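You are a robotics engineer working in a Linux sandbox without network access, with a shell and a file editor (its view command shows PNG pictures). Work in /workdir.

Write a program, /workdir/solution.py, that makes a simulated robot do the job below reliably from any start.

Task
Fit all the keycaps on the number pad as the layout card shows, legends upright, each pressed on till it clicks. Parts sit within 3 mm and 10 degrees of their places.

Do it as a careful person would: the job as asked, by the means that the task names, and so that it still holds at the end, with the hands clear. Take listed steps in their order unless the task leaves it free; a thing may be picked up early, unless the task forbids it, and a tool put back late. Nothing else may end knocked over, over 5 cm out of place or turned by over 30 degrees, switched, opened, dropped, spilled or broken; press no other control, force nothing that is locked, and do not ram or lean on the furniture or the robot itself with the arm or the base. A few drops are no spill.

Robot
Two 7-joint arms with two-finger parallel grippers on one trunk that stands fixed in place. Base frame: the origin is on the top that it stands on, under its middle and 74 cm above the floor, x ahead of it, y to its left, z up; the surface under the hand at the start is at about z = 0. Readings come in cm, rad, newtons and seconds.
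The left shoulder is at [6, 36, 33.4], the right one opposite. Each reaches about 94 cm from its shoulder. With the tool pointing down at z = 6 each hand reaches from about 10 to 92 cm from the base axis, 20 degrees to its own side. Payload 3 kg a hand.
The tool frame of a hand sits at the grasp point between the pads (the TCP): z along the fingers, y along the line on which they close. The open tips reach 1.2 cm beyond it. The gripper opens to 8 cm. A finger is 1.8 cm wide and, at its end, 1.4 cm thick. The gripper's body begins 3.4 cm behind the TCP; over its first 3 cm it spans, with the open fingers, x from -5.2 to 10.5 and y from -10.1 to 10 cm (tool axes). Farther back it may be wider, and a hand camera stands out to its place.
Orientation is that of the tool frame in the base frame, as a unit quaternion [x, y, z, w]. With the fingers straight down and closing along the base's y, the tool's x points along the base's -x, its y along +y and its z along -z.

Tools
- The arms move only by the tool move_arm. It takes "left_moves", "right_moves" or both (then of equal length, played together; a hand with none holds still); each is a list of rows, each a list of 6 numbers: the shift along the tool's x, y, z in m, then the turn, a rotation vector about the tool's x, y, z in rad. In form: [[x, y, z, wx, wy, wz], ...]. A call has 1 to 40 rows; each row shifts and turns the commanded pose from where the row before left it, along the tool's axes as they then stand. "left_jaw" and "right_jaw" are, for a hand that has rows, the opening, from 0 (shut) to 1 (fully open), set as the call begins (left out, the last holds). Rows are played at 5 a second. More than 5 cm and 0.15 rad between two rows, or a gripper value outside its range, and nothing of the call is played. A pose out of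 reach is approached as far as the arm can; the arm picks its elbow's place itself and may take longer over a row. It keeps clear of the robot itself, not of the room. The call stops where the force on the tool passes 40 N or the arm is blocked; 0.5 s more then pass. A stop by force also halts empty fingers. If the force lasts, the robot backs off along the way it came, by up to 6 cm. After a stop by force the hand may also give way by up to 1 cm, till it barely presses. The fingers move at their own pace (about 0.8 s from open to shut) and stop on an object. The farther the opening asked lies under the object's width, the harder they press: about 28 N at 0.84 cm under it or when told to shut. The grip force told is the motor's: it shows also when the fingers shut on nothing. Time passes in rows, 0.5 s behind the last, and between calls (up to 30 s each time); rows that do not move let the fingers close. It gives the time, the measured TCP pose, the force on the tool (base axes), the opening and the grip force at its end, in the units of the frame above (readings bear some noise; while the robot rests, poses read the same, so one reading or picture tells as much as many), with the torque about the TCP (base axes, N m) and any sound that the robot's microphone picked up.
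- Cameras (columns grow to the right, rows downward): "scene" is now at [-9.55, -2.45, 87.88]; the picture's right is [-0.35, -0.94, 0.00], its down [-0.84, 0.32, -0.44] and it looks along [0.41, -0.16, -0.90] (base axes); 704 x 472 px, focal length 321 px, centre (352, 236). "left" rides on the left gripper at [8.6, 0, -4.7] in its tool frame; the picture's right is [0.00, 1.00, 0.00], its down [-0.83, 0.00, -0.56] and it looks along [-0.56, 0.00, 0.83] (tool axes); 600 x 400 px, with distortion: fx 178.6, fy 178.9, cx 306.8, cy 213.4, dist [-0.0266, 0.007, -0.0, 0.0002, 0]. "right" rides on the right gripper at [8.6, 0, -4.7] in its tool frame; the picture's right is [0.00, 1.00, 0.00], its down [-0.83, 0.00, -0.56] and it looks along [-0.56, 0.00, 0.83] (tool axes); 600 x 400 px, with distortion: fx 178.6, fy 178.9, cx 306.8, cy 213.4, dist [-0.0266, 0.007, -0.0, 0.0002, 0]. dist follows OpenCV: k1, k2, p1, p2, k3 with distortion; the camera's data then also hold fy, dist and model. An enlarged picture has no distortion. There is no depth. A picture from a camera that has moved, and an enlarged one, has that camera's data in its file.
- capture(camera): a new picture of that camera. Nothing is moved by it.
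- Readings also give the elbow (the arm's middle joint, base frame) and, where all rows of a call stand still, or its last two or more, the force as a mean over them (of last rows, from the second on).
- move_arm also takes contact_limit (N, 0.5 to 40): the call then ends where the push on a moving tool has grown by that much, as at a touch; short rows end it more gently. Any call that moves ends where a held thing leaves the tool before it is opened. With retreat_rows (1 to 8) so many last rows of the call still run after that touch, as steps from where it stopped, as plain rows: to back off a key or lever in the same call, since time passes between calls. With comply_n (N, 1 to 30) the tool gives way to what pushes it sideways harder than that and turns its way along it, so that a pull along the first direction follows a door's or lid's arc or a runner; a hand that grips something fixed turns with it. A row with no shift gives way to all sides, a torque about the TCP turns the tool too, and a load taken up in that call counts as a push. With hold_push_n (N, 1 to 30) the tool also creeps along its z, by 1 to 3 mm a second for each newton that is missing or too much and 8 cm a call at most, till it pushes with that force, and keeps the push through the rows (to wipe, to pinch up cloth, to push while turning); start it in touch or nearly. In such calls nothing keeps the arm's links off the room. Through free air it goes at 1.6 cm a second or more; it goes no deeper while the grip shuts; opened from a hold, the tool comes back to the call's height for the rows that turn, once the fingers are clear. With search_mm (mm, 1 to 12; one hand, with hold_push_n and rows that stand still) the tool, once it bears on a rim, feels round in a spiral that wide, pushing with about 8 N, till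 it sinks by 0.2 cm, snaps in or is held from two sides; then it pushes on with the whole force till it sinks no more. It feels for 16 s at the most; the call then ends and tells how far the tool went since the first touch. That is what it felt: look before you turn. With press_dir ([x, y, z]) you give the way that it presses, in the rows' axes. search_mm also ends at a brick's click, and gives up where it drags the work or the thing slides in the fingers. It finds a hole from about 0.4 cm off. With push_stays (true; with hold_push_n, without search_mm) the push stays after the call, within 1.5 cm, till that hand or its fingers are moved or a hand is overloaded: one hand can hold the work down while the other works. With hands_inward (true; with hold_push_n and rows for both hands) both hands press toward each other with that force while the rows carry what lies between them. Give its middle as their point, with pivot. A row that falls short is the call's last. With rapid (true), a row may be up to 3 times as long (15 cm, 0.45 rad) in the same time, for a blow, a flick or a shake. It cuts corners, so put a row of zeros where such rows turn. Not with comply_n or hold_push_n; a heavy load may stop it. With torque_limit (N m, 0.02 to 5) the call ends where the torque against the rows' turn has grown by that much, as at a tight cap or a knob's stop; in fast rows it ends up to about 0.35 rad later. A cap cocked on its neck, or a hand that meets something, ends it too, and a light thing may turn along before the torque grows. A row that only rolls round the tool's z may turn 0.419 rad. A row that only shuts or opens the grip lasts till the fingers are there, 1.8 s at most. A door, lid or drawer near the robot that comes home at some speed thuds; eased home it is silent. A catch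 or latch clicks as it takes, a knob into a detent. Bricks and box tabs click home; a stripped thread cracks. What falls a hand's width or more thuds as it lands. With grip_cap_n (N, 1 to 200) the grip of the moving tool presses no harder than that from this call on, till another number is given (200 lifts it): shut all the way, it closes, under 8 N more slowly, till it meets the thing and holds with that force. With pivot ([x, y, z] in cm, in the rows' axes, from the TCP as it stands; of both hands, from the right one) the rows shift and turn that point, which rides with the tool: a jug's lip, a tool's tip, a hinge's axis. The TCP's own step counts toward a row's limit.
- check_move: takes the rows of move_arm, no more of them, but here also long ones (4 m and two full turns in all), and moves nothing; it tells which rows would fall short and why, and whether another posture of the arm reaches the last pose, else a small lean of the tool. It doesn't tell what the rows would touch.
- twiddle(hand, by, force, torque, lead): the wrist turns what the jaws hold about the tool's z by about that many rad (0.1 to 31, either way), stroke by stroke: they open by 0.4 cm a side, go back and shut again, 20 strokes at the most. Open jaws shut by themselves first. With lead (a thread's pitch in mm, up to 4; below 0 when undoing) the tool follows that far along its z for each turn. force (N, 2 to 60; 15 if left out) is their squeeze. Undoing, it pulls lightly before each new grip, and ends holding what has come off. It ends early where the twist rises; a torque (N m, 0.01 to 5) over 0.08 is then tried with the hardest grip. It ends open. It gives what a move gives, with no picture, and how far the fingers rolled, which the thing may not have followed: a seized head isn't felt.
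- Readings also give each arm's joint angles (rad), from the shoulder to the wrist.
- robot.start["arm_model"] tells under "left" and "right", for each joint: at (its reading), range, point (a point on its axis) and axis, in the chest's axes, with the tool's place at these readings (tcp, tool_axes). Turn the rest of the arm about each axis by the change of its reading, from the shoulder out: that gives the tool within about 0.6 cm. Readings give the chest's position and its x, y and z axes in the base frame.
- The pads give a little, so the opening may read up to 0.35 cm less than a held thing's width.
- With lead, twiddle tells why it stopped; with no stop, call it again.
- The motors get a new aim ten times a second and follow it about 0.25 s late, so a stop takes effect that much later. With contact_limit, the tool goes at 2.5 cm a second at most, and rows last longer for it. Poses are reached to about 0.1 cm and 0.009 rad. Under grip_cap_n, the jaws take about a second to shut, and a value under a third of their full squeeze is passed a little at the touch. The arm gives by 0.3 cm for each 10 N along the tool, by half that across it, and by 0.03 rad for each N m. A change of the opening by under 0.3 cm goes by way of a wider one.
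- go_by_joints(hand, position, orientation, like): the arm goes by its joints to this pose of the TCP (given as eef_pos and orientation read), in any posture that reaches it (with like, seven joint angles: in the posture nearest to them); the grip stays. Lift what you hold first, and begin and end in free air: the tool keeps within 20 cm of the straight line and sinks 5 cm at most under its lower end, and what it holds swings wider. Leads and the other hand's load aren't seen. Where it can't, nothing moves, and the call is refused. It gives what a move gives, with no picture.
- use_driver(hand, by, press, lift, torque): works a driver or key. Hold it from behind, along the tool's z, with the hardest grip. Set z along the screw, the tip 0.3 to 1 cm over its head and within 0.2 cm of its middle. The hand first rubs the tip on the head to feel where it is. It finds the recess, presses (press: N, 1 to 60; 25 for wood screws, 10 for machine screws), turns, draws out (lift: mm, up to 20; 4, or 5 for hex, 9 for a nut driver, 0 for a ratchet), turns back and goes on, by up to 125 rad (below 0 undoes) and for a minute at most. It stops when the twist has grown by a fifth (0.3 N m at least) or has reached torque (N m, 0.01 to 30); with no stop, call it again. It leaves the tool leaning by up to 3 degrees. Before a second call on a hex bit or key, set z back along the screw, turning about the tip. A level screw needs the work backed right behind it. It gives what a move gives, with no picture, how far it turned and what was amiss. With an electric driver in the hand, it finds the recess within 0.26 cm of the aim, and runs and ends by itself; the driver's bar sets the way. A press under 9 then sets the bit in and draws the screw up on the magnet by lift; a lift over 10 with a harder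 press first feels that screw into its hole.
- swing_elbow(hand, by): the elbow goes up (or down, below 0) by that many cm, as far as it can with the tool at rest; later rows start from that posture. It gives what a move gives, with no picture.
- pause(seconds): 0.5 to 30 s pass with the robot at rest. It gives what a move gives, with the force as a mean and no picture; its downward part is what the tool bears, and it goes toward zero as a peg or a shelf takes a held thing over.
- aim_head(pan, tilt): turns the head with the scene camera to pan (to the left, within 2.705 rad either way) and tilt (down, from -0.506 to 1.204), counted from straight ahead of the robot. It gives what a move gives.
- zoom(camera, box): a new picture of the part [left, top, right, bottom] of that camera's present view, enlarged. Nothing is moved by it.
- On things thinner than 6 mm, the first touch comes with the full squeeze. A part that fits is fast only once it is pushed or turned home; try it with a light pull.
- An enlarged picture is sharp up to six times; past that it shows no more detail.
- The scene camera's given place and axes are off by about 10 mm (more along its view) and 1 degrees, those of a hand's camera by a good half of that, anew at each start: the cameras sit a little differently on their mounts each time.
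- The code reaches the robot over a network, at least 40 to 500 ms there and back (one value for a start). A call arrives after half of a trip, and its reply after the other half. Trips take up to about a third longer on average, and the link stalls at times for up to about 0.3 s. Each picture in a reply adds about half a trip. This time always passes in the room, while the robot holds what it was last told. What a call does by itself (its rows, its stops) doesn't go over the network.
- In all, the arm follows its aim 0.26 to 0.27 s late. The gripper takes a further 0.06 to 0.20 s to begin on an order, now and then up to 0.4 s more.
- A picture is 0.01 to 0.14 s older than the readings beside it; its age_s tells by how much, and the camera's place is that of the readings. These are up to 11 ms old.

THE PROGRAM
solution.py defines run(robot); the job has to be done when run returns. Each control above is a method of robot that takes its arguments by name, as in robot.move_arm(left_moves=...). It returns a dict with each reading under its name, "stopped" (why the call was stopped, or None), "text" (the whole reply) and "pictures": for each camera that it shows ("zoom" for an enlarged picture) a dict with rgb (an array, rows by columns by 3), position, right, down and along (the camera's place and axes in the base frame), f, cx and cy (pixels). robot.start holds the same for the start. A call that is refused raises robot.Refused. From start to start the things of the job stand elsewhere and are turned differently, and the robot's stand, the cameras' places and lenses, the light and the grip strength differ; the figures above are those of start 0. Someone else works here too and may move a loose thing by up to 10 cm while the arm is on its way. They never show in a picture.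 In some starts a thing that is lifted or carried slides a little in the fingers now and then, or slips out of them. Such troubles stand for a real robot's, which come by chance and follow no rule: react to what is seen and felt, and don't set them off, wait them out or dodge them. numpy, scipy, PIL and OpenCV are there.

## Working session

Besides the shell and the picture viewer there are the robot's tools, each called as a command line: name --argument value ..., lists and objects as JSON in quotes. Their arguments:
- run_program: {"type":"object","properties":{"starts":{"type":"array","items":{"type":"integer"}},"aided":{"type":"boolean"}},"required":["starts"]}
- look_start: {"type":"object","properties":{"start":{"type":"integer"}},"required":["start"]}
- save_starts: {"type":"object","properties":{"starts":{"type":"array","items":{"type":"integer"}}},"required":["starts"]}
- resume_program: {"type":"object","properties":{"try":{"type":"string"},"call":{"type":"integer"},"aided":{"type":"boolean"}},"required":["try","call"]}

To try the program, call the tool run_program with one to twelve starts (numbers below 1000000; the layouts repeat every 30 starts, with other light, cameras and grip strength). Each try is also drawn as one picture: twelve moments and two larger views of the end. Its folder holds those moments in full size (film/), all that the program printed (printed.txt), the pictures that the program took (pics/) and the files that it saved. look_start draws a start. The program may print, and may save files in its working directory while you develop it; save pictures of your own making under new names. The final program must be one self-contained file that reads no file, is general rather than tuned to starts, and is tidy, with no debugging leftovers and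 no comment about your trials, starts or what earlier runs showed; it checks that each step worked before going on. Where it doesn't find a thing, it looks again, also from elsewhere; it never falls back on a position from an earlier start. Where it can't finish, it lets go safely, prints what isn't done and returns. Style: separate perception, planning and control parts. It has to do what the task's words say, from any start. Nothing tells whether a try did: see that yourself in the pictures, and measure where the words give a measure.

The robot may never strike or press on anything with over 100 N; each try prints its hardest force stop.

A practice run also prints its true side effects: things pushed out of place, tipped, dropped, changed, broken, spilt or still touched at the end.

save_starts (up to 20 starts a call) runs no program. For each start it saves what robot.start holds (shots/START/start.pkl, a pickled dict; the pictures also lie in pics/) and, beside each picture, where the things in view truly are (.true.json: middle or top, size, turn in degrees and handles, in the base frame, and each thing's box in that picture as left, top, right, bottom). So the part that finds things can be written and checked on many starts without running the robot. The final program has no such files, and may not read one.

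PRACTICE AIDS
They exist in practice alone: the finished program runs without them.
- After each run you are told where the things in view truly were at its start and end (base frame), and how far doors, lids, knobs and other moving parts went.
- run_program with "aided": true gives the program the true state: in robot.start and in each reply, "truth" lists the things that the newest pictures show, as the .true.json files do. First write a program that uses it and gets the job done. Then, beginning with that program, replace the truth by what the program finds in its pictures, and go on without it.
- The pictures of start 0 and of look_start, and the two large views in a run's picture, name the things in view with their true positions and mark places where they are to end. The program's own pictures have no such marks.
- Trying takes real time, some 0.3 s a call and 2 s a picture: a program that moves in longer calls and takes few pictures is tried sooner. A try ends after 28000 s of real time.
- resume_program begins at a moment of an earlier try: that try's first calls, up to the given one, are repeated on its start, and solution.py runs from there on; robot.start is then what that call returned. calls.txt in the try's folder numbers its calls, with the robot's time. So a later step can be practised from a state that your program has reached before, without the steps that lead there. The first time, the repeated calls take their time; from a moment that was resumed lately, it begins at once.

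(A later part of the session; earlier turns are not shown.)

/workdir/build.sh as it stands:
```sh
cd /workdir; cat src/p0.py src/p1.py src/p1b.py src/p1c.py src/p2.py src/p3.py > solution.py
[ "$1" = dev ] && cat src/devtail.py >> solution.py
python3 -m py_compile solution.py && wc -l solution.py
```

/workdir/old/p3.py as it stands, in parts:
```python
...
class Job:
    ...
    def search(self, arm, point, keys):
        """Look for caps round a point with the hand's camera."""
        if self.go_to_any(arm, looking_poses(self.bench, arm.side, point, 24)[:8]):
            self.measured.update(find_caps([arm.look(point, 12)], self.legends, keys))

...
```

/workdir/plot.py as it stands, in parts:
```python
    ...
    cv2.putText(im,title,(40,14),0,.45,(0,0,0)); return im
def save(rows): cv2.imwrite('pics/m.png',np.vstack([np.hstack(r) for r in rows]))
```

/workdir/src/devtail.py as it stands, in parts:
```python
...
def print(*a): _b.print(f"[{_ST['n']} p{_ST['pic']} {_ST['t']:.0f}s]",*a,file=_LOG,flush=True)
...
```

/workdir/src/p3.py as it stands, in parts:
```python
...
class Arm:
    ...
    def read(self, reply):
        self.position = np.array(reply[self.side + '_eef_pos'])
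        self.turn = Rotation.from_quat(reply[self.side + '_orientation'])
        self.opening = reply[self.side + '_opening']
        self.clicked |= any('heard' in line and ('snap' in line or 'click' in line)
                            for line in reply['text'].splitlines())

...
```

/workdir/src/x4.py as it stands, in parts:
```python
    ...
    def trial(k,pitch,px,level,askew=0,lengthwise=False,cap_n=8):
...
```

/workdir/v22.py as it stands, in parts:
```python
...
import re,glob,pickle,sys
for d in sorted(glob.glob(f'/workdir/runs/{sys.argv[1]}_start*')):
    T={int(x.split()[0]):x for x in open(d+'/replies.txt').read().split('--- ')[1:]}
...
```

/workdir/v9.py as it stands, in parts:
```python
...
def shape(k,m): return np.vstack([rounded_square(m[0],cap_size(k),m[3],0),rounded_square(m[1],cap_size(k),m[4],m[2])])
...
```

```bash
cd /workdir; python3 - <<'E'
L=open('runs/051_start5229/log.txt').read().splitlines()
i0=[i for i,l in enumerate(L) if 'fetch' in l and 'three' in l]
out=[]
for i in range(i0[0]-3,i0[-1]+22):
    l=L[i]
    if 'refused' in l: continue
    r='refused' in L[i+1]
    if r and not (i%9==0): continue
    print(l[:170],'REFUSED' if r else '')
E
for r in $(ls runs | grep -E "start(9|39|3009|4029|4059|5019|5049|3039|3069|4089|5109)$"); do echo $r; grep -A1 -E "(fetch|seat) (left|right) three" runs/$r/log.txt | grep -v "^--" | paste - - | grep -v refused | cut -c1-110; done 2>/dev/null | tail -40
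```

```text
[510 p78 798s]     lower 5 True pinch 3.08 F [0.0, -0.6, 3.1] click 
[512 p78 802s] inspect [3.9, 24.8, 0.8] ['three'] 
[521 p79 806s]   still missing [] 
[521 p79 806s] fetch right three [3.8, 24.9, 0.6] 99 tilt 0 (120, 51, 2.38, -0.2, [-0.65, -2.36], 1.5, 'push') REFUSED
[528 p79 806s] fetch right three [3.8, 24.9, 0.6] 99 tilt 0 (135, 51, 2.45, -0.2, [-0.65, -2.33], 0.7, 'push') REFUSED
[534 p79 806s]   enter left 
[542 p79 836s] fetch left three [3.8, 24.9, 0.6] 99 tilt 0 (120, 53, 2.38, -0.2, [-0.9, -2.36], 1.5, 'push') REFUSED
[544 p79 836s] fetch left three [3.8, 24.9, 0.6] 99 tilt 0 (195, 53, 2.15, -0.2, [-0.9, 2.48], 1.5, 'push') 
[547 p80 846s]   sight [3.7, 24.8, 0.0] 99.5 ('err', [-0.1, 0.0, -0.03], 0.5, 'tilt', 0) 
[550 p80 852s]     lower 5 False pinch 0.32 F [0.3, -0.6, -0.3]  
[552 p80 858s]   enter left 
[554 p80 863s] inspect [2.6, 24.3, 0.4] ['three'] 
[557 p81 866s]   still missing [] 
[558 p81 866s] fetch left three [1.6, 24.3, 0.6] 99 tilt 0 (105, 51, 2.15, -0.2, [-0.9, -2.48], 1.5, 'push') REFUSED
[567 p81 866s] fetch left three [1.6, 24.3, 0.6] 99 tilt 0 (120, 53, 2.38, -0.2, [-0.9, -2.36], 0.7, 'push') REFUSED
[574 p81 866s] fetch left three [1.6, 24.3, 0.6] 99 tilt 0 (105, 49, 2.15, -0.2, [-0.64, -2.48], 1.5, 'push') REFUSED
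[583 p81 866s] fetch left three [1.6, 24.3, 0.6] 99 tilt 0 (120, 49, 2.38, -0.2, [-0.77, -2.36], 0.7, 'push') REFUSED
[586 p81 866s]   enter right 
[596 p81 908s] fetch right three [1.6, 24.3, 0.6] 99 tilt 0 (105, 53, 2.15, -0.2, [-0.9, -2.48], 1.5, 'push') REFUSED
[610 p81 908s] fetch right three [1.6, 24.3, 0.6] 99 tilt 0 (105, 45, 2.15, -0.2, [-0.9, -2.48], 1.5, 'push') REFUSED
[626 p81 908s] fetch right three [1.6, 24.3, 0.6] 99 tilt 0 (105, 47, 2.15, -0.2, [-0.63, -2.48], 1.5, 'push') REFUSED
[641 p81 908s] fetch right three [1.6, 24.3, 0.6] 99 tilt 0 (120, 49, 2.38, -0.2, [-0.77, -2.36], 0.7, 'push') REFUSED
[652 p81 908s] fetch right three [1.6, 24.3, 0.6] 99 tilt 0 (120, 47, 2.38, -0.2, [-0.63, -2.36], 0.7, 'push') REFUSED
[660 p81 908s] fetch right three [1.6, 24.3, 0.6] 99 tilt 0 (105, 36, 2.15, -0.2, [-0.74, -2.48], 1.5, 'push') REFUSED
[673 p81 908s] fetch right three [1.6, 24.3, 0.6] 99 tilt 0 (135, 49, 2.45, -0.2, [-0.9, -2.33], 0.7, 'push') REFUSED
[686 p81 908s]   enter left 
[694 p81 966s] fetch left three [1.6, 24.3, 0.6] 99 tilt 0 (195, 47, 2.15, -0.2, [-0.9, 2.48], 1.5, 'push') 
[697 p82 979s]   sight [1.63, 24.31, 0.0] 98.8 ('err', [-0.07, 0.01, -0.03], -0.2, 'tilt', 0) 
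[701 p82 986s]     lower 5 False pinch 0.25 F [0.1, -0.4, -0.1]  
[704 p82 995s]   enter left 
[706 p82 1000s] inspect [0.5, 23.8, 0.4] ['three'] 
[710 p83 1006s]   still missing [] 
[710 p83 1006s] fetch left three [-0.4, 23.8, 0.6] 100 tilt 0 (180, 47, 1.8, -0.2, [-0.9, 0.0], 0, '') 
[715 p84 1018s]   sight [-0.46, 23.79, 0.0] 100.0 ('err', [-0.06, -0.01, -0.03], -0.0, 'tilt', 0) 
[718 p84 1023s]     lower 5 False pinch 0.41 F [-0.2, -0.1, 0.1]  
[720 p84 1028s]   held [-1.16, 0.0, 1.52] opening 1.54 
[724 p84 1038s]     lower 3 False pinch 0.41 F [-0.3, -0.5, -0.4]  
[724 p84 1038s]   release [14.95, -11.0, 0.0] tilt 0 off [-10.54, -13.54, -2.24] opening 1.54 
[727 p84 1043s]   enter left 
[729 p84 1048s] inspect [14.9, -11.0, 0.6] ['three'] 
[732 p85 1051s]   still missing [] 
[732 p85 1051s] seat left three [14.9, -11.1, 0.6] 120 tilt 0 (0, 15, 1.4, 0.12, [-0.71, 0.0], 0, '') 
[735 p86 1058s]   sight [15.02, -11.04, 0.0] 120.1 ('err', [0.02, -0.04, -0.03], 0.1, 'tilt', 0) 
[738 p86 1064s]     lower 5 False pinch 0.58 F [-0.3, 0.1, 0.4]  
[741 p86 1069s]   held [-0.85, -0.0, 1.87] opening 1.39 
[744 p87 1074s]   track [0.11, 0.05, -0.09] 15 
[748 p87 1080s]     lower 4 False pinch 3.25 F [-0.3, -0.5, 1.9]  
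[751 p87 1083s]   release [25.59, 2.61, 2.47] tilt 0 off [-0.01, 0.01, 0.23] opening 1.43 
[755 p88 1087s]   shows True 0.96 [0.03, 0.06, 0.0] ('err', [-0.0, -0.11, -0.03], 0.3, 'tilt', 0) 
[760 p88 1097s]     lower 5 True pinch 3.08 F [-0.6, 0.8, 2.0] click 
[762 p88 1099s] inspect [7.4, -7.4, 0.8] ['plus'] 
[765 p89 1102s]   still missing [] 
[765 p89 1102s] fetch left plus [7.3, -7.3, 0.6] -138 tilt 0 (90, 51, 1.8, -0.2, [-0.9, 0.0], 0, '') 
[768 p90 1110s]   sight [7.32, -7.38, 0.0] -137.6 ('err', [-0.08, -0.08, -0.03], 0.4, 'tilt', 0) 
026_start9
[1411 p225 2280s] fetch left three [3.7, 24.9, 0.8] 100 tilt 0 (180, 55, np.float64(1.8), np.float64(-0.02))	[
028_start9
030_start9
031_start9
032_start9
033_start9
034_start9
035_start9
[191 p49 309s] fetch left three [3.7, 24.8, 0.6] 99 tilt 0 (195, 56, 2.15, -0.03, [-0.79, 0.0])	[194 p50 318s]
[201 p50 329s] fetch left three [3.7, 24.8, 0.6] 99 tilt 0 (195, 50, 2.15, -0.1, [-0.77, 2.0])	[204 p51 339s] 
036_start9
037_start9
[150 p41 259s] fetch left three [3.7, 24.8, 0.6] 100 tilt 0 (195, 55, 2.15, -0.15, [-0.64, 1.24], 1.5)	[153 p4
[169 p43 293s] fetch left three [1.8, 25.3, 0.6] 98 tilt 0 (195, 53, 2.15, -0.2, [-0.63, 1.24], 1.5)	[172 p44 
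038_start9
[102 p30 156s] fetch left three [3.7, 24.9, 0.6] 99 tilt 0 (180, 55, 1.8, -0.15, [-0.67, 1.33], 0.7, '')	[105 
[130 p32 223s] seat right three [15.2, 16.3, 0.6] 85 tilt 0 (90, 15, 1.4, 0.17, [-0.7, 0.0], 0, '')	[133 p33 2
039_start3009
[550 p89 889s] fetch left three [3.7, 24.9, 0.6] 100 tilt 0 (180, 55, 1.8, -0.15, [-0.67, 1.33], 0.7, '')	[553
[569 p91 930s] seat left three [16.1, 0.0, 0.6] 85 tilt 0 (90, 15, 1.4, 0.17, [-0.7, 0.0], 0, '')	[572 p92 936
044_start4029
[416 p66 634s] fetch left three [3.8, 24.9, 0.6] 99 tilt 0 (195, 53, 2.15, -0.2, [-0.9, 2.48], 1.5, 'push')	[4
[441 p68 672s] fetch left three [1.7, 24.3, 0.6] 101 tilt 0 (180, 45, 1.8, -0.2, [-0.9, 2.65], 0.7, '')	[444 p
[460 p70 721s] seat left three [15.1, -11.0, 0.6] 124 tilt 0 (0, 15, 1.4, 0.12, [-0.71, 0.0], 0, '')	[463 p71 
049_start5049
[548 p85 849s] fetch left three [3.7, 24.9, 0.6] 100 tilt 0 (195, 53, 2.15, -0.2, [-0.9, 2.48], 1.5, 'push')	[
[576 p87 879s] fetch left three [1.6, 24.2, 0.6] 101 tilt 0 (180, 45, 1.8, -0.2, [-0.9, 2.65], 0.7, '')	[579 p
[596 p89 930s] seat left three [15.1, -11.1, 0.6] 117 tilt 0 (0, 15, 1.4, 0.12, [-0.71, 0.0], 0, '')	[599 p90 
```

```bash
cd /workdir; ls runs/051_start5111 | grep -v '^v[0-9]' ; ls runs/051_start5111/pics | tail -4; cat > fin.py <<'E'
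import sys,glob,os,cv2,numpy as np
ims=[]
for d in sorted(glob.glob(f'runs/{sys.argv[1]}_start*')):
    f=sorted(glob.glob(d+'/pics/*.png')+glob.glob(d+'/pics/*.jpg'),key=lambda f:int(os.path.basename(f).split('_')[0]))[-1]
    im=cv2.imread(f); h,w=im.shape[:2]; im=cv2.resize(im[:,(w-h)//2:(w+h)//2],(340,340),interpolation=cv2.INTER_AREA)
    im=np.clip(im*(140/np.median(im)),0,255).astype(np.uint8)
    cv2.putText(im,d.split('start')[1],(4,18),0,0.6,(0,0,255),2); ims.append(im)
while len(ims)%4: ims.append(ims[0]*0)
cv2.imwrite('pics/m.png',np.vstack([np.hstack(ims[i:i+4]) for i in range(0,len(ims),4)]))
E
python3 fin.py 051
```

```text
calls.txt
film
film.png
legends.pkl
log.txt
pics
printed.txt
replies.txt
solution.py
748_zoom.json
748_zoom.png
757_zoom.json
757_zoom.png
```

View /workdir/pics/m.png

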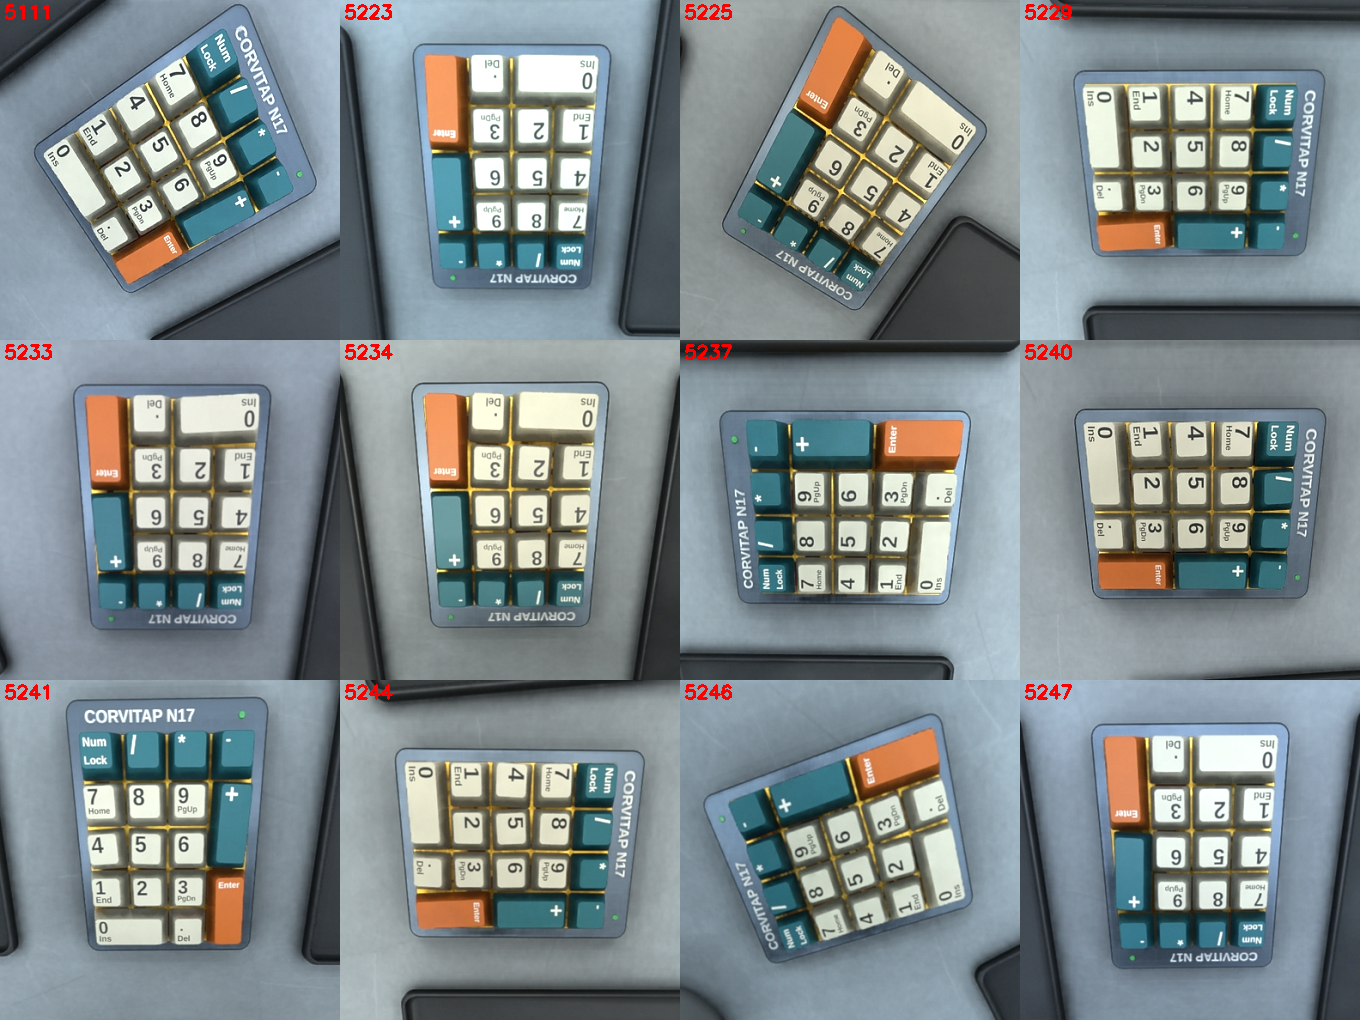

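```bash
cd /workdir; sed -n 140,345p src/p1.py; cat src/p1c.py
```

```text
    fits = []
    for roll in range(-36, 37, 12):
        guess = spin(roll).apply(np.insert(KEY_XY * [1, -1], 2, 0, 1))[:, :2]
        guess = (guess - guess.mean(0)) / guess.std(0) * seen.std(0) + seen.mean(0)
        for _ in range(4):
            order = linear_sum_assignment(np.linalg.norm(guess[:, None] - seen, axis=2) ** 2)[1]
            warp = cv2.findHomography(KEY_XY, seen[order])[0]
            guess = cv2.perspectiveTransform(KEY_XY[None], warp)[0]
        fits.append((warp, order, np.abs(guess - seen[order]).max()))
    return min(fits, key=lambda fit: fit[2])


def read_chart(view):
    """The look of every key, from a view that the chart fills; None if it can't be read."""
    box = find_chart(view)
    if box is None:
        return None
    light, colours = view.tints[..., 2], view.colours()
    dyed = colours['teal'] | colours['orange']
    colours['cream'] = (light > np.median(light[colours['teal']]) + 0.5) & ~dyed
    inside = light > cv2.medianBlur(light, 5) - 0.04
    tiles = [(cv2.contourArea(cv2.convexHull(o)), middle(o), colour)
             for colour, mask in colours.items() for o in blobs(opened(mask & inside, 3), 300)]
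    size = (box[2] - box[0]) * (box[3] - box[1]) / 36
    tiles = [t for t in tiles if 0.3 * size < t[0] < 2.8 * size
             and box[0] < t[1][0] < box[2] and box[1] < t[1][1] < box[3]]
    if len(tiles) < len(GRID):
        return None
    warp, order, gap = match_grid(np.array([t[1] for t in tiles]))
    if gap > 0.08 * np.sqrt(size):
        return None
    legends = []
    for key in KEYS:
        face = face_grid(key, 0)[..., :2]
        corner = cap_size(key) / 2 * [-1, 1]
        pixels = cv2.perspectiveTransform(KEY_XY[key] + corner + TILE_SCALE * (face - corner), warp)
        tile = cv2.remap(view.grey, pixels.astype(np.float32), None, cv2.INTER_LINEAR)
        legends.append(Legend(tiles[order[key]][2], patterns(tile)[0]))
    return legends


# ---- keycaps -------------------------------------------------------------------------

def cap_size(key):
    """A cap's extra length along its x and y, over that of a square one."""
    return KEY_PITCH * (np.array(GRID[key][2:]) - 1.0)


def rounded_square(side, extra, radius, z):
    angles = np.radians([q + a for q in (0, 90, 180, 270) for a in (1, 30, 60, 89)])
    arc = np.c_[np.cos(angles), np.sin(angles)]
    return np.c_[np.sign(arc) * ((side + extra) / 2 - radius) + radius * arc, np.full(len(arc), z)]


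def cap_shape(extra):
    """Points whose hull is a cap, about the middle of its base."""
    return np.vstack([rounded_square(CAP_BASE, extra, 0.11, 0), rounded_square(CAP_TOP, extra, 0.2, CAP_HEIGHT)])


def outside(pixels, corners):
    """How far the pixels lie outside the corners' hull."""
    hull = corners[cv2.convexHull(corners.astype(np.float32), returnPoints=False)[:, 0]]
    edges = np.roll(hull, -1, 0) - hull
    normals = np.c_[edges[:, 1], -edges[:, 0]] / (np.linalg.norm(edges, axis=1)[:, None] + 1e-9)
    return (pixels @ normals.T - (hull * normals).sum(1)).max(1)


def trace(view, outline):
    """A patch's outline anew, halfway between its own colour and that round it."""
    x, y, w, h = cv2.boundingRect(outline)
    pad = max(6, min(w, h) // 4)
    x0, y0 = max(x - pad, 0), max(y - pad, 0)
    tints = view.tints[y0:y + h + pad, x0:x + w + pad]
    patch = cv2.fillConvexPoly(np.zeros(tints.shape[:2], np.uint8), cv2.convexHull(outline - [x0, y0]), 1)
    near = cv2.dilate(patch, np.ones((pad, pad), np.uint8))
    if near.all():
        return outline
    own, ground = np.median(tints[patch > 0], 0), np.median(tints[near == 0], 0)
    way = (own - ground)[:2]
    share = (tints[..., :2] - ground[:2]) @ way / (way @ way + 1e-6)
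    core = cv2.erode(patch, np.ones((pad, pad), np.uint8))
    found = blobs(opened(((share > 0.5) & (near > 0) & (tints[..., 2] > own[2] - 0.9)) | (core > 0), 3))
    return max(found, key=cv2.contourArea) + [x0, y0] if found else outline


@dataclass
class Cap:
    """A cap's pose (the middle of its base, and its turn); if it stands upright, also its outline in a view."""
    key: int
    position: np.ndarray
    turn: Rotation
    sighting: tuple = None

    @property
    def yaw(self):
        """Taken from the more level one of its x and y."""
        x, y = self.turn.apply([[1, 0, 0], [0, 1, 0]])
        return np.degrees(np.arctan2(x[1], x[0]) if abs(x[2]) <= abs(y[2]) else np.arctan2(-y[0], y[1]))

    @property
    def middle(self):
        return self.place([0, 0, CAP_HEIGHT / 2])

    @property
    def points(self):
        return self.place(cap_shape(cap_size(self.key)))

    def place(self, points):
        points = np.asarray(points, float)
        return self.turn.apply(points.reshape(-1, 3)).reshape(points.shape) + self.position


def read_legend(view, cap, legend, margin=4):
    """How well the cap's top bears the legend (up to 1), and where that puts the cap."""
    scores = patterns(view.sample(view.grey, cap.place(face_grid(cap.key, margin)))) @ legend.pattern
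    row, column = divmod(scores.argmax(), 2 * margin + 1)
    return scores.max(), cap.place(np.array([column - margin, margin - row, 0]) * FACE_CELL)


def shows_cap(view, cap, legends):
    """Whether the view shows that very cap, just where it is thought to be."""
    score, position = read_legend(view, cap, legends[cap.key], margin=12)
    rival = max(read_legend(view, replace(cap, position=position), legend)[0] for legend in legends)
    return score > max(LEGIBLE, rival - 0.03) and np.linalg.norm(position - cap.position) < 0.17


def cap_outlines(view, colour):
    """Outlines of the patches of that colour that are as large as a cap."""
    scale = view.scale(view.locate(np.array(view.rgb.shape[1::-1]) / 2, 0.6))
    coloured = view.colours()[colour]
    mask = closed(opened(coloured, 2), max(3, int(0.3 * scale)))
    for patch in blobs(mask):
        if cv2.contourArea(patch) < 14 * scale ** 2:
            cv2.fillPoly(mask, [patch], 1)
    outlines = []
    for patch in blobs(opened(mask, max(3, int(0.3 * scale))), 0.4 * scale ** 2):
        if 1.2 < area(view, patch, 0.6) < 14 and view.shows(view.locate(patch, 0.6), 3).all():
            if coloured[cv2.fillPoly(np.zeros_like(mask), [patch], 1) > 0].mean() > 0.6:
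                outlines.append(trace(view, patch))
    return outlines


def fit_cap(cap):
    """The cap, shifted and turned on its level till it fills its outline; and the misfit in cm."""
    view, outline = cap.sighting
    outline, scale = outline[::max(1, len(outline) // 80)].astype(float), view.scale(cap.middle)
    shape = cap_shape(cap_size(cap.key))

    def moved(change):
        return replace(cap, position=cap.position + np.r_[change[:2], 0], turn=spin(change[2]) * cap.turn)

    def misfit(change):
        bleed = change[3]
        return np.r_[outside(outline, view.project(moved(change).place(shape))) / scale - bleed, 2 * bleed]

    fit = least_squares(misfit, np.zeros(4), loss='cauchy', f_scale=0.04, x_scale='jac', max_nfev=30, ftol=1e-4)
    return moved(fit.x), np.percentile(np.abs(fit.fun), 70)


def fit_upright(view, outline, key):
    """An upright cap of that key's size in an outline; which way its legend faces is left open."""
    level = TRAY_FLOOR / 2
    centre, sides, angle = cv2.minAreaRect(view.locate(outline, level + 0.45)[:, :2].astype(np.float32))
    extra = cap_size(key)
    if (sides[0] > sides[1]) != (extra[0] > extra[1]):
        angle += 90
    return min((fit_cap(Cap(key, np.r_[centre, level], spin(angle + off), (view, outline)))
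                for off in ((0,) if extra.any() else (0, 45))), key=lambda fit: fit[1])


def best_reading(view, cap, key, legends):
    """A fitted cap taken for that key: its score, and its pose with the legend's way up."""
    same = np.array_equal(cap_size(key), cap_size(cap.key))
    quarters = range(4) if not cap_size(key).any() else (0, 2) if same else (1, 3)
    trials = [replace(cap, key=key, turn=spin(cap.yaw + 90 * q)) for q in quarters]
    return max(((read_legend(view, trial, legends[key])[0], trial) for trial in trials), key=lambda r: r[0])


def read_outline(view, outline, colour, legends):
    """For an outline that an upright cap fills, a square one if possible: its readings as each such key."""
    for long in (False, True):
        alike = [key for key in KEYS if legends[key].colour == colour and cap_size(key).any() == long]
        cap, misfit = fit_upright(view, outline, alike[0]) if alike else (None, np.inf)
        if misfit < 0.12:
            return {key: best_reading(view, cap, key, legends) for key in alike}
    return {}


def find_caps(views, legends, keys):
    """The upright caps of those keys that the views show, by key."""
    spots = []
    for view, colour in product(views, {legends[key].colour for key in keys}):
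        for outline in cap_outlines(view, colour):
            readings = read_outline(view, outline, colour, legends)
            if readings:
                score, cap = max(readings.values(), key=lambda reading: reading[0])
                spots.append((score, cap.position, readings))
    distinct = []
    for spot in sorted(spots, key=lambda spot: -spot[0]):
        if spot[0] > LEGIBLE and all(np.linalg.norm(spot[1] - other[1]) > 1.2 for other in distinct):
            distinct.append(spot)
    scores = np.array([[spot[2].get(k, [0])[0] for k in KEYS] for spot in distinct]).reshape(-1, len(KEYS))
    return {key: distinct[i][2][key][1] for i, key in zip(*linear_sum_assignment(-scores))
            if key in keys and scores[i, key] > max(LEGIBLE, distinct[i][0] - 0.04)}


# ---- caps that have tumbled ----------------------------------------------------------

# A cap's edges by their corners (four of the base, four of the top) and the faces that meet there.
EDGES = np.array([edge for i, j in ((0, 1), (1, 2), (2, 3), (3, 0))
                  for edge in ((i, j, i, 4), (i + 4, j + 4, i, 5), (j, j + 4, i, j))])
FACE_NORMALS = np.array([[0, -1, 0.2], [1, 0, 0.2], [0, 1, 0.2], [-1, 0, 0.2], [0, 0, -1], [0, 0, 1]], np.float32)
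BEARINGS = 12
STRAY_MISFIT = 0.58


def cap_corners(key):
    """A cap's corners, about its middle."""
    signs = np.array([[-1, -1], [1, -1], [1, 1], [-1, 1]])
    return np.vstack([np.c_[signs * (side + cap_size(key)) / 2, np.full(4, z * CAP_HEIGHT)]
                      for side, z in ((CAP_BASE - 0.04, -0.5), (CAP_TOP, 0.5))]).astype(np.float32)


class Clues:
    """For every pixel of a view, how far (in cm) it is to a colour and to an edge of each bearing."""

    def __init__(self, view, colour, point):
        self.view, scale = view, view.scale(point)
        mask = closed(opened(view.colours()[colour], 3), int(0.3 * scale))
        self.to_colour = cv2.distanceTransform(1 - mask, cv2.DIST_L2, 3) / scale
        tints = cv2.GaussianBlur(view.tints * np.float32([1, 1, 2]), (0, 0), 0.025 * scale)
        dx, dy = (cv2.Sobel(tints, cv2.CV_32F, *order) for order in ((1, 0), (0, 1)))
        strongest = (dx ** 2 + dy ** 2).argmax(2)[..., None]
        dx, dy = (np.take_along_axis(d, strongest, 2)[..., 0] for d in (dx, dy))
        grain = np.median(np.hypot(dx, dy))
        edges = cv2.Canny(*(np.int16(np.clip(100 * d / grain, -2e4, 2e4)) for d in (dx, dy)), 200, 350, L2gradient=True)
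        bearing = np.degrees(np.arctan2(dy, dx)) + 90
        self.to_edge = np.array([cv2.distanceTransform(
            np.uint8((edges == 0) | (abs(wrap(bearing - 180 * b / BEARINGS, 180)) > 17)), cv2.DIST_L2, 3)
            for b in range(BEARINGS)]) / np.float32(scale)

    def index(self, pixels):
        pixels = np.clip(pixels + 0.5, 0, np.array(self.to_colour.shape[::-1]) - 1).astype(int)
        return pixels[..., 1], pixels[..., 0]

    def misfit(self, corners, middles, turns, slack):
        """For many poses of a cap at once: from 0, where its edges and colour are all there, up to 2."""
        pixels = self.view.project(middles[:, None] + corners @ turns.transpose(0, 2, 1)).astype(np.float32)
        facing = ((self.view.position - middles)[:, None] @ turns)[:, 0] @ FACE_NORMALS.T > 0.8
        starts, spans = pixels[:, EDGES[:, 0]], pixels[:, EDGES[:, 1]] - pixels[:, EDGES[:, 0]]
        weights = (facing[:, EDGES[:, 2]] | facing[:, EDGES[:, 3]]) * np.hypot(spans[..., 0], spans[..., 1])
        bearings = np.round(np.arctan2(spans[..., 1], spans[..., 0]) * BEARINGS / np.pi).astype(int) % BEARINGS
        gaps = sum(np.minimum(self.to_edge[(bearings, *self.index(starts + share * spans))], slack)
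                   for share in (0.2, 0.5, 0.8)) / 3
        inner = 0.85 * pixels + 0.15 * pixels.mean(1, keepdims=True)
        off_colour = np.minimum(self.to_colour[self.index(inner)], slack).mean(1)
        return ((gaps * weights).sum(1) / weights.sum(1) + off_colour) / slack


def odd_spots(view, colours, known):
    """Where the view shows one of the colours on something that is not known (as a set of points)."""
    masks = view.colours()
    mask = opened(np.any([masks[colour] for colour in colours], 0), 2)
    for points in known:
        hull = cv2.convexHull(view.project(points).astype(np.int32))
        cv2.fillConvexPoly(mask, hull, 0)
        cv2.polylines(mask, [hull], True, 0, 1 + int(0.8 * view.scale(points.mean(0))))
    return [view.locate(middle(outline), 0.7) for outline in blobs(opened(closed(mask, 3), 3))
            if 0.7 < area(view, outline, 0.7) < 14]


def uncovered(view, pad, seated, legends):
    """The legends and bare stems that a view shows on the pad, each with the room round it that must be empty."""
    marks = [(view.locate(pixel, STEM_LEVEL), 0.5) for pixel in see_stems(view, pad, set(KEYS) - seated).values()]
    for key in seated:
        cap = pad.cap(key)
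        score, position = read_legend(view, cap, legends[key], margin=10)
        if score > 0.82:
            marks.append((replace(cap, position=position).place(face_grid(key, 0).mean((0, 1))), 0.9))
    return marks


def hides(view, marks, points):
    """For each point, whether a cap there would hide one of the marks from the view."""
    hidden, pixels = np.zeros(len(points), bool), view.project(points)
    for mark, room in marks:
        near = np.linalg.norm(pixels - view.project(mark), axis=1) < room * view.scale(mark)
        hidden |= near & (points[:, 2] > mark[2])
    return hidden


def find_stray(views, key, colour, places, free):
    """A cap of that key's size and colour, lying in any way with its middle near one of the places.

    Gives the cap and its misfit; the search narrows a crowd of random poses down to the best one.
    free: tells for points whether a cap's middle could be there.
    """
    clues, corners = [Clues(view, colour, places.mean(0)) for view in views], cap_corners(key)
    rim = 0.35 * np.vstack([np.eye(3), -np.eye(3)])
    coloured = sum(clue.to_colour[clue.index(clue.view.project(places[:, None] + rim))].max(1) < 0.1 for clue in clues)
    places = places[(coloured >= len(clues) - 1) & free(places + [0, 0, 0.1])]
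    if not len(places):
        return None, np.inf

    def misfits(middles, turns, slack):
        parts = [slice(first, first + 5000) for first in range(0, len(middles), 5000)]
        return np.concatenate([np.mean([clue.misfit(corners, middles[part], turns[part], slack) for clue in clues], 0)
                               + ~free(middles[part]) for part in parts])

    random = np.random.default_rng(0)
    count = int(np.clip(60 * len(places), 30000, 250000))
    middles = places[random.integers(len(places), size=count)] + random.uniform(-0.1, 0.1, (count, 3))
    turns = Rotation.from_quat(random.normal(size=(count, 4))).as_matrix()
    for crowd, slack, rounds in ((4000, 0.35, 12), (1000, 0.22, 25), (200, 0.14, 40), (40, 0.1, 80)):
        scores = misfits(middles, turns, slack)
        best = np.argsort(scores)[:crowd]
        middles, turns, scores = middles[best], turns[best], scores[best]
        for _ in range(rounds):
            stride = slack * random.uniform(0.05, 0.6, (len(best), 1))
            shifted = middles + stride * random.normal(size=middles.shape)
            turned = Rotation.from_rotvec(1.3 * stride * random.normal(size=middles.shape)).as_matrix() @ turns
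            trial = misfits(shifted, turned, slack)
            better = trial < scores
            middles[better], turns[better], scores[better] = shifted[better], turned[better], trial[better]
    turn = Rotation.from_matrix(turns[scores.argmin()])
    return Cap(key, middles[scores.argmin()] - turn.apply([0, 0, CAP_HEIGHT / 2]), turn), scores.min()
```

```bash
cd /workdir; sh build.sh; awk 'length>120' solution.py; python3 -m pyflakes solution.py 2>&1 | head; python3 - <<'E'
import re,ast
s=open('/workdir/solution.py').read()
t=ast.parse(s)
names=set()
for n in ast.walk(t):
    if isinstance(n,(ast.FunctionDef,ast.ClassDef)): names.add(n.name)
for n in t.body:
    if isinstance(n,ast.Assign):
        for x in ast.walk(n.targets[0]):
            if isinstance(x,ast.Name): names.add(x.id)
print('unused',[n for n in names if len(re.findall(r'\b'+n+r'\b',s))<2])
print([l for l in s.splitlines() if re.search(r'truth|open\(|pickle|print\(|trial[^ .]|start [0-9]|layout [0-9]|debug|TODO',l)])
E
```

```text
1973 solution.py
python3.13: No module named pyflakes
unused ['__call__', 'run']
['    trials = [replace(cap, key=key, turn=spin(cap.yaw + 90 * q)) for q in quarters]', '    return max(((read_legend(view, trial, legends[key])[0], trial) for trial in trials), key=lambda r: r[0])', '            middles[better], turns[better], scores[better] = shifted[better], turned[better], trial[better]', "        print(f'Stopped: {trouble}.')", "    print('Not done: the caps in ' + '; '.join(left) if left else 'All the caps are fitted.')"]
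```

```bash
cd /workdir; cp solution.py old/final_052.py; md5sum solution.py; sed -n '405,409p;829,832p' runs/051_start5229/calls.txt | cut -c1-260
```

```text
adbb7aa0a079e4d0ef5d6d9d4400c2b4  solution.py
405 627.0 s check_move
406 632.4 s move_arm
407 633.5 s move_arm
408 635.0 s move_arm
409 636.4 s check_move
829 1209.4 s move_arm
830 1212.0 s move_arm
831 1214.2 s move_arm
832 1215.7 s move_arm
```

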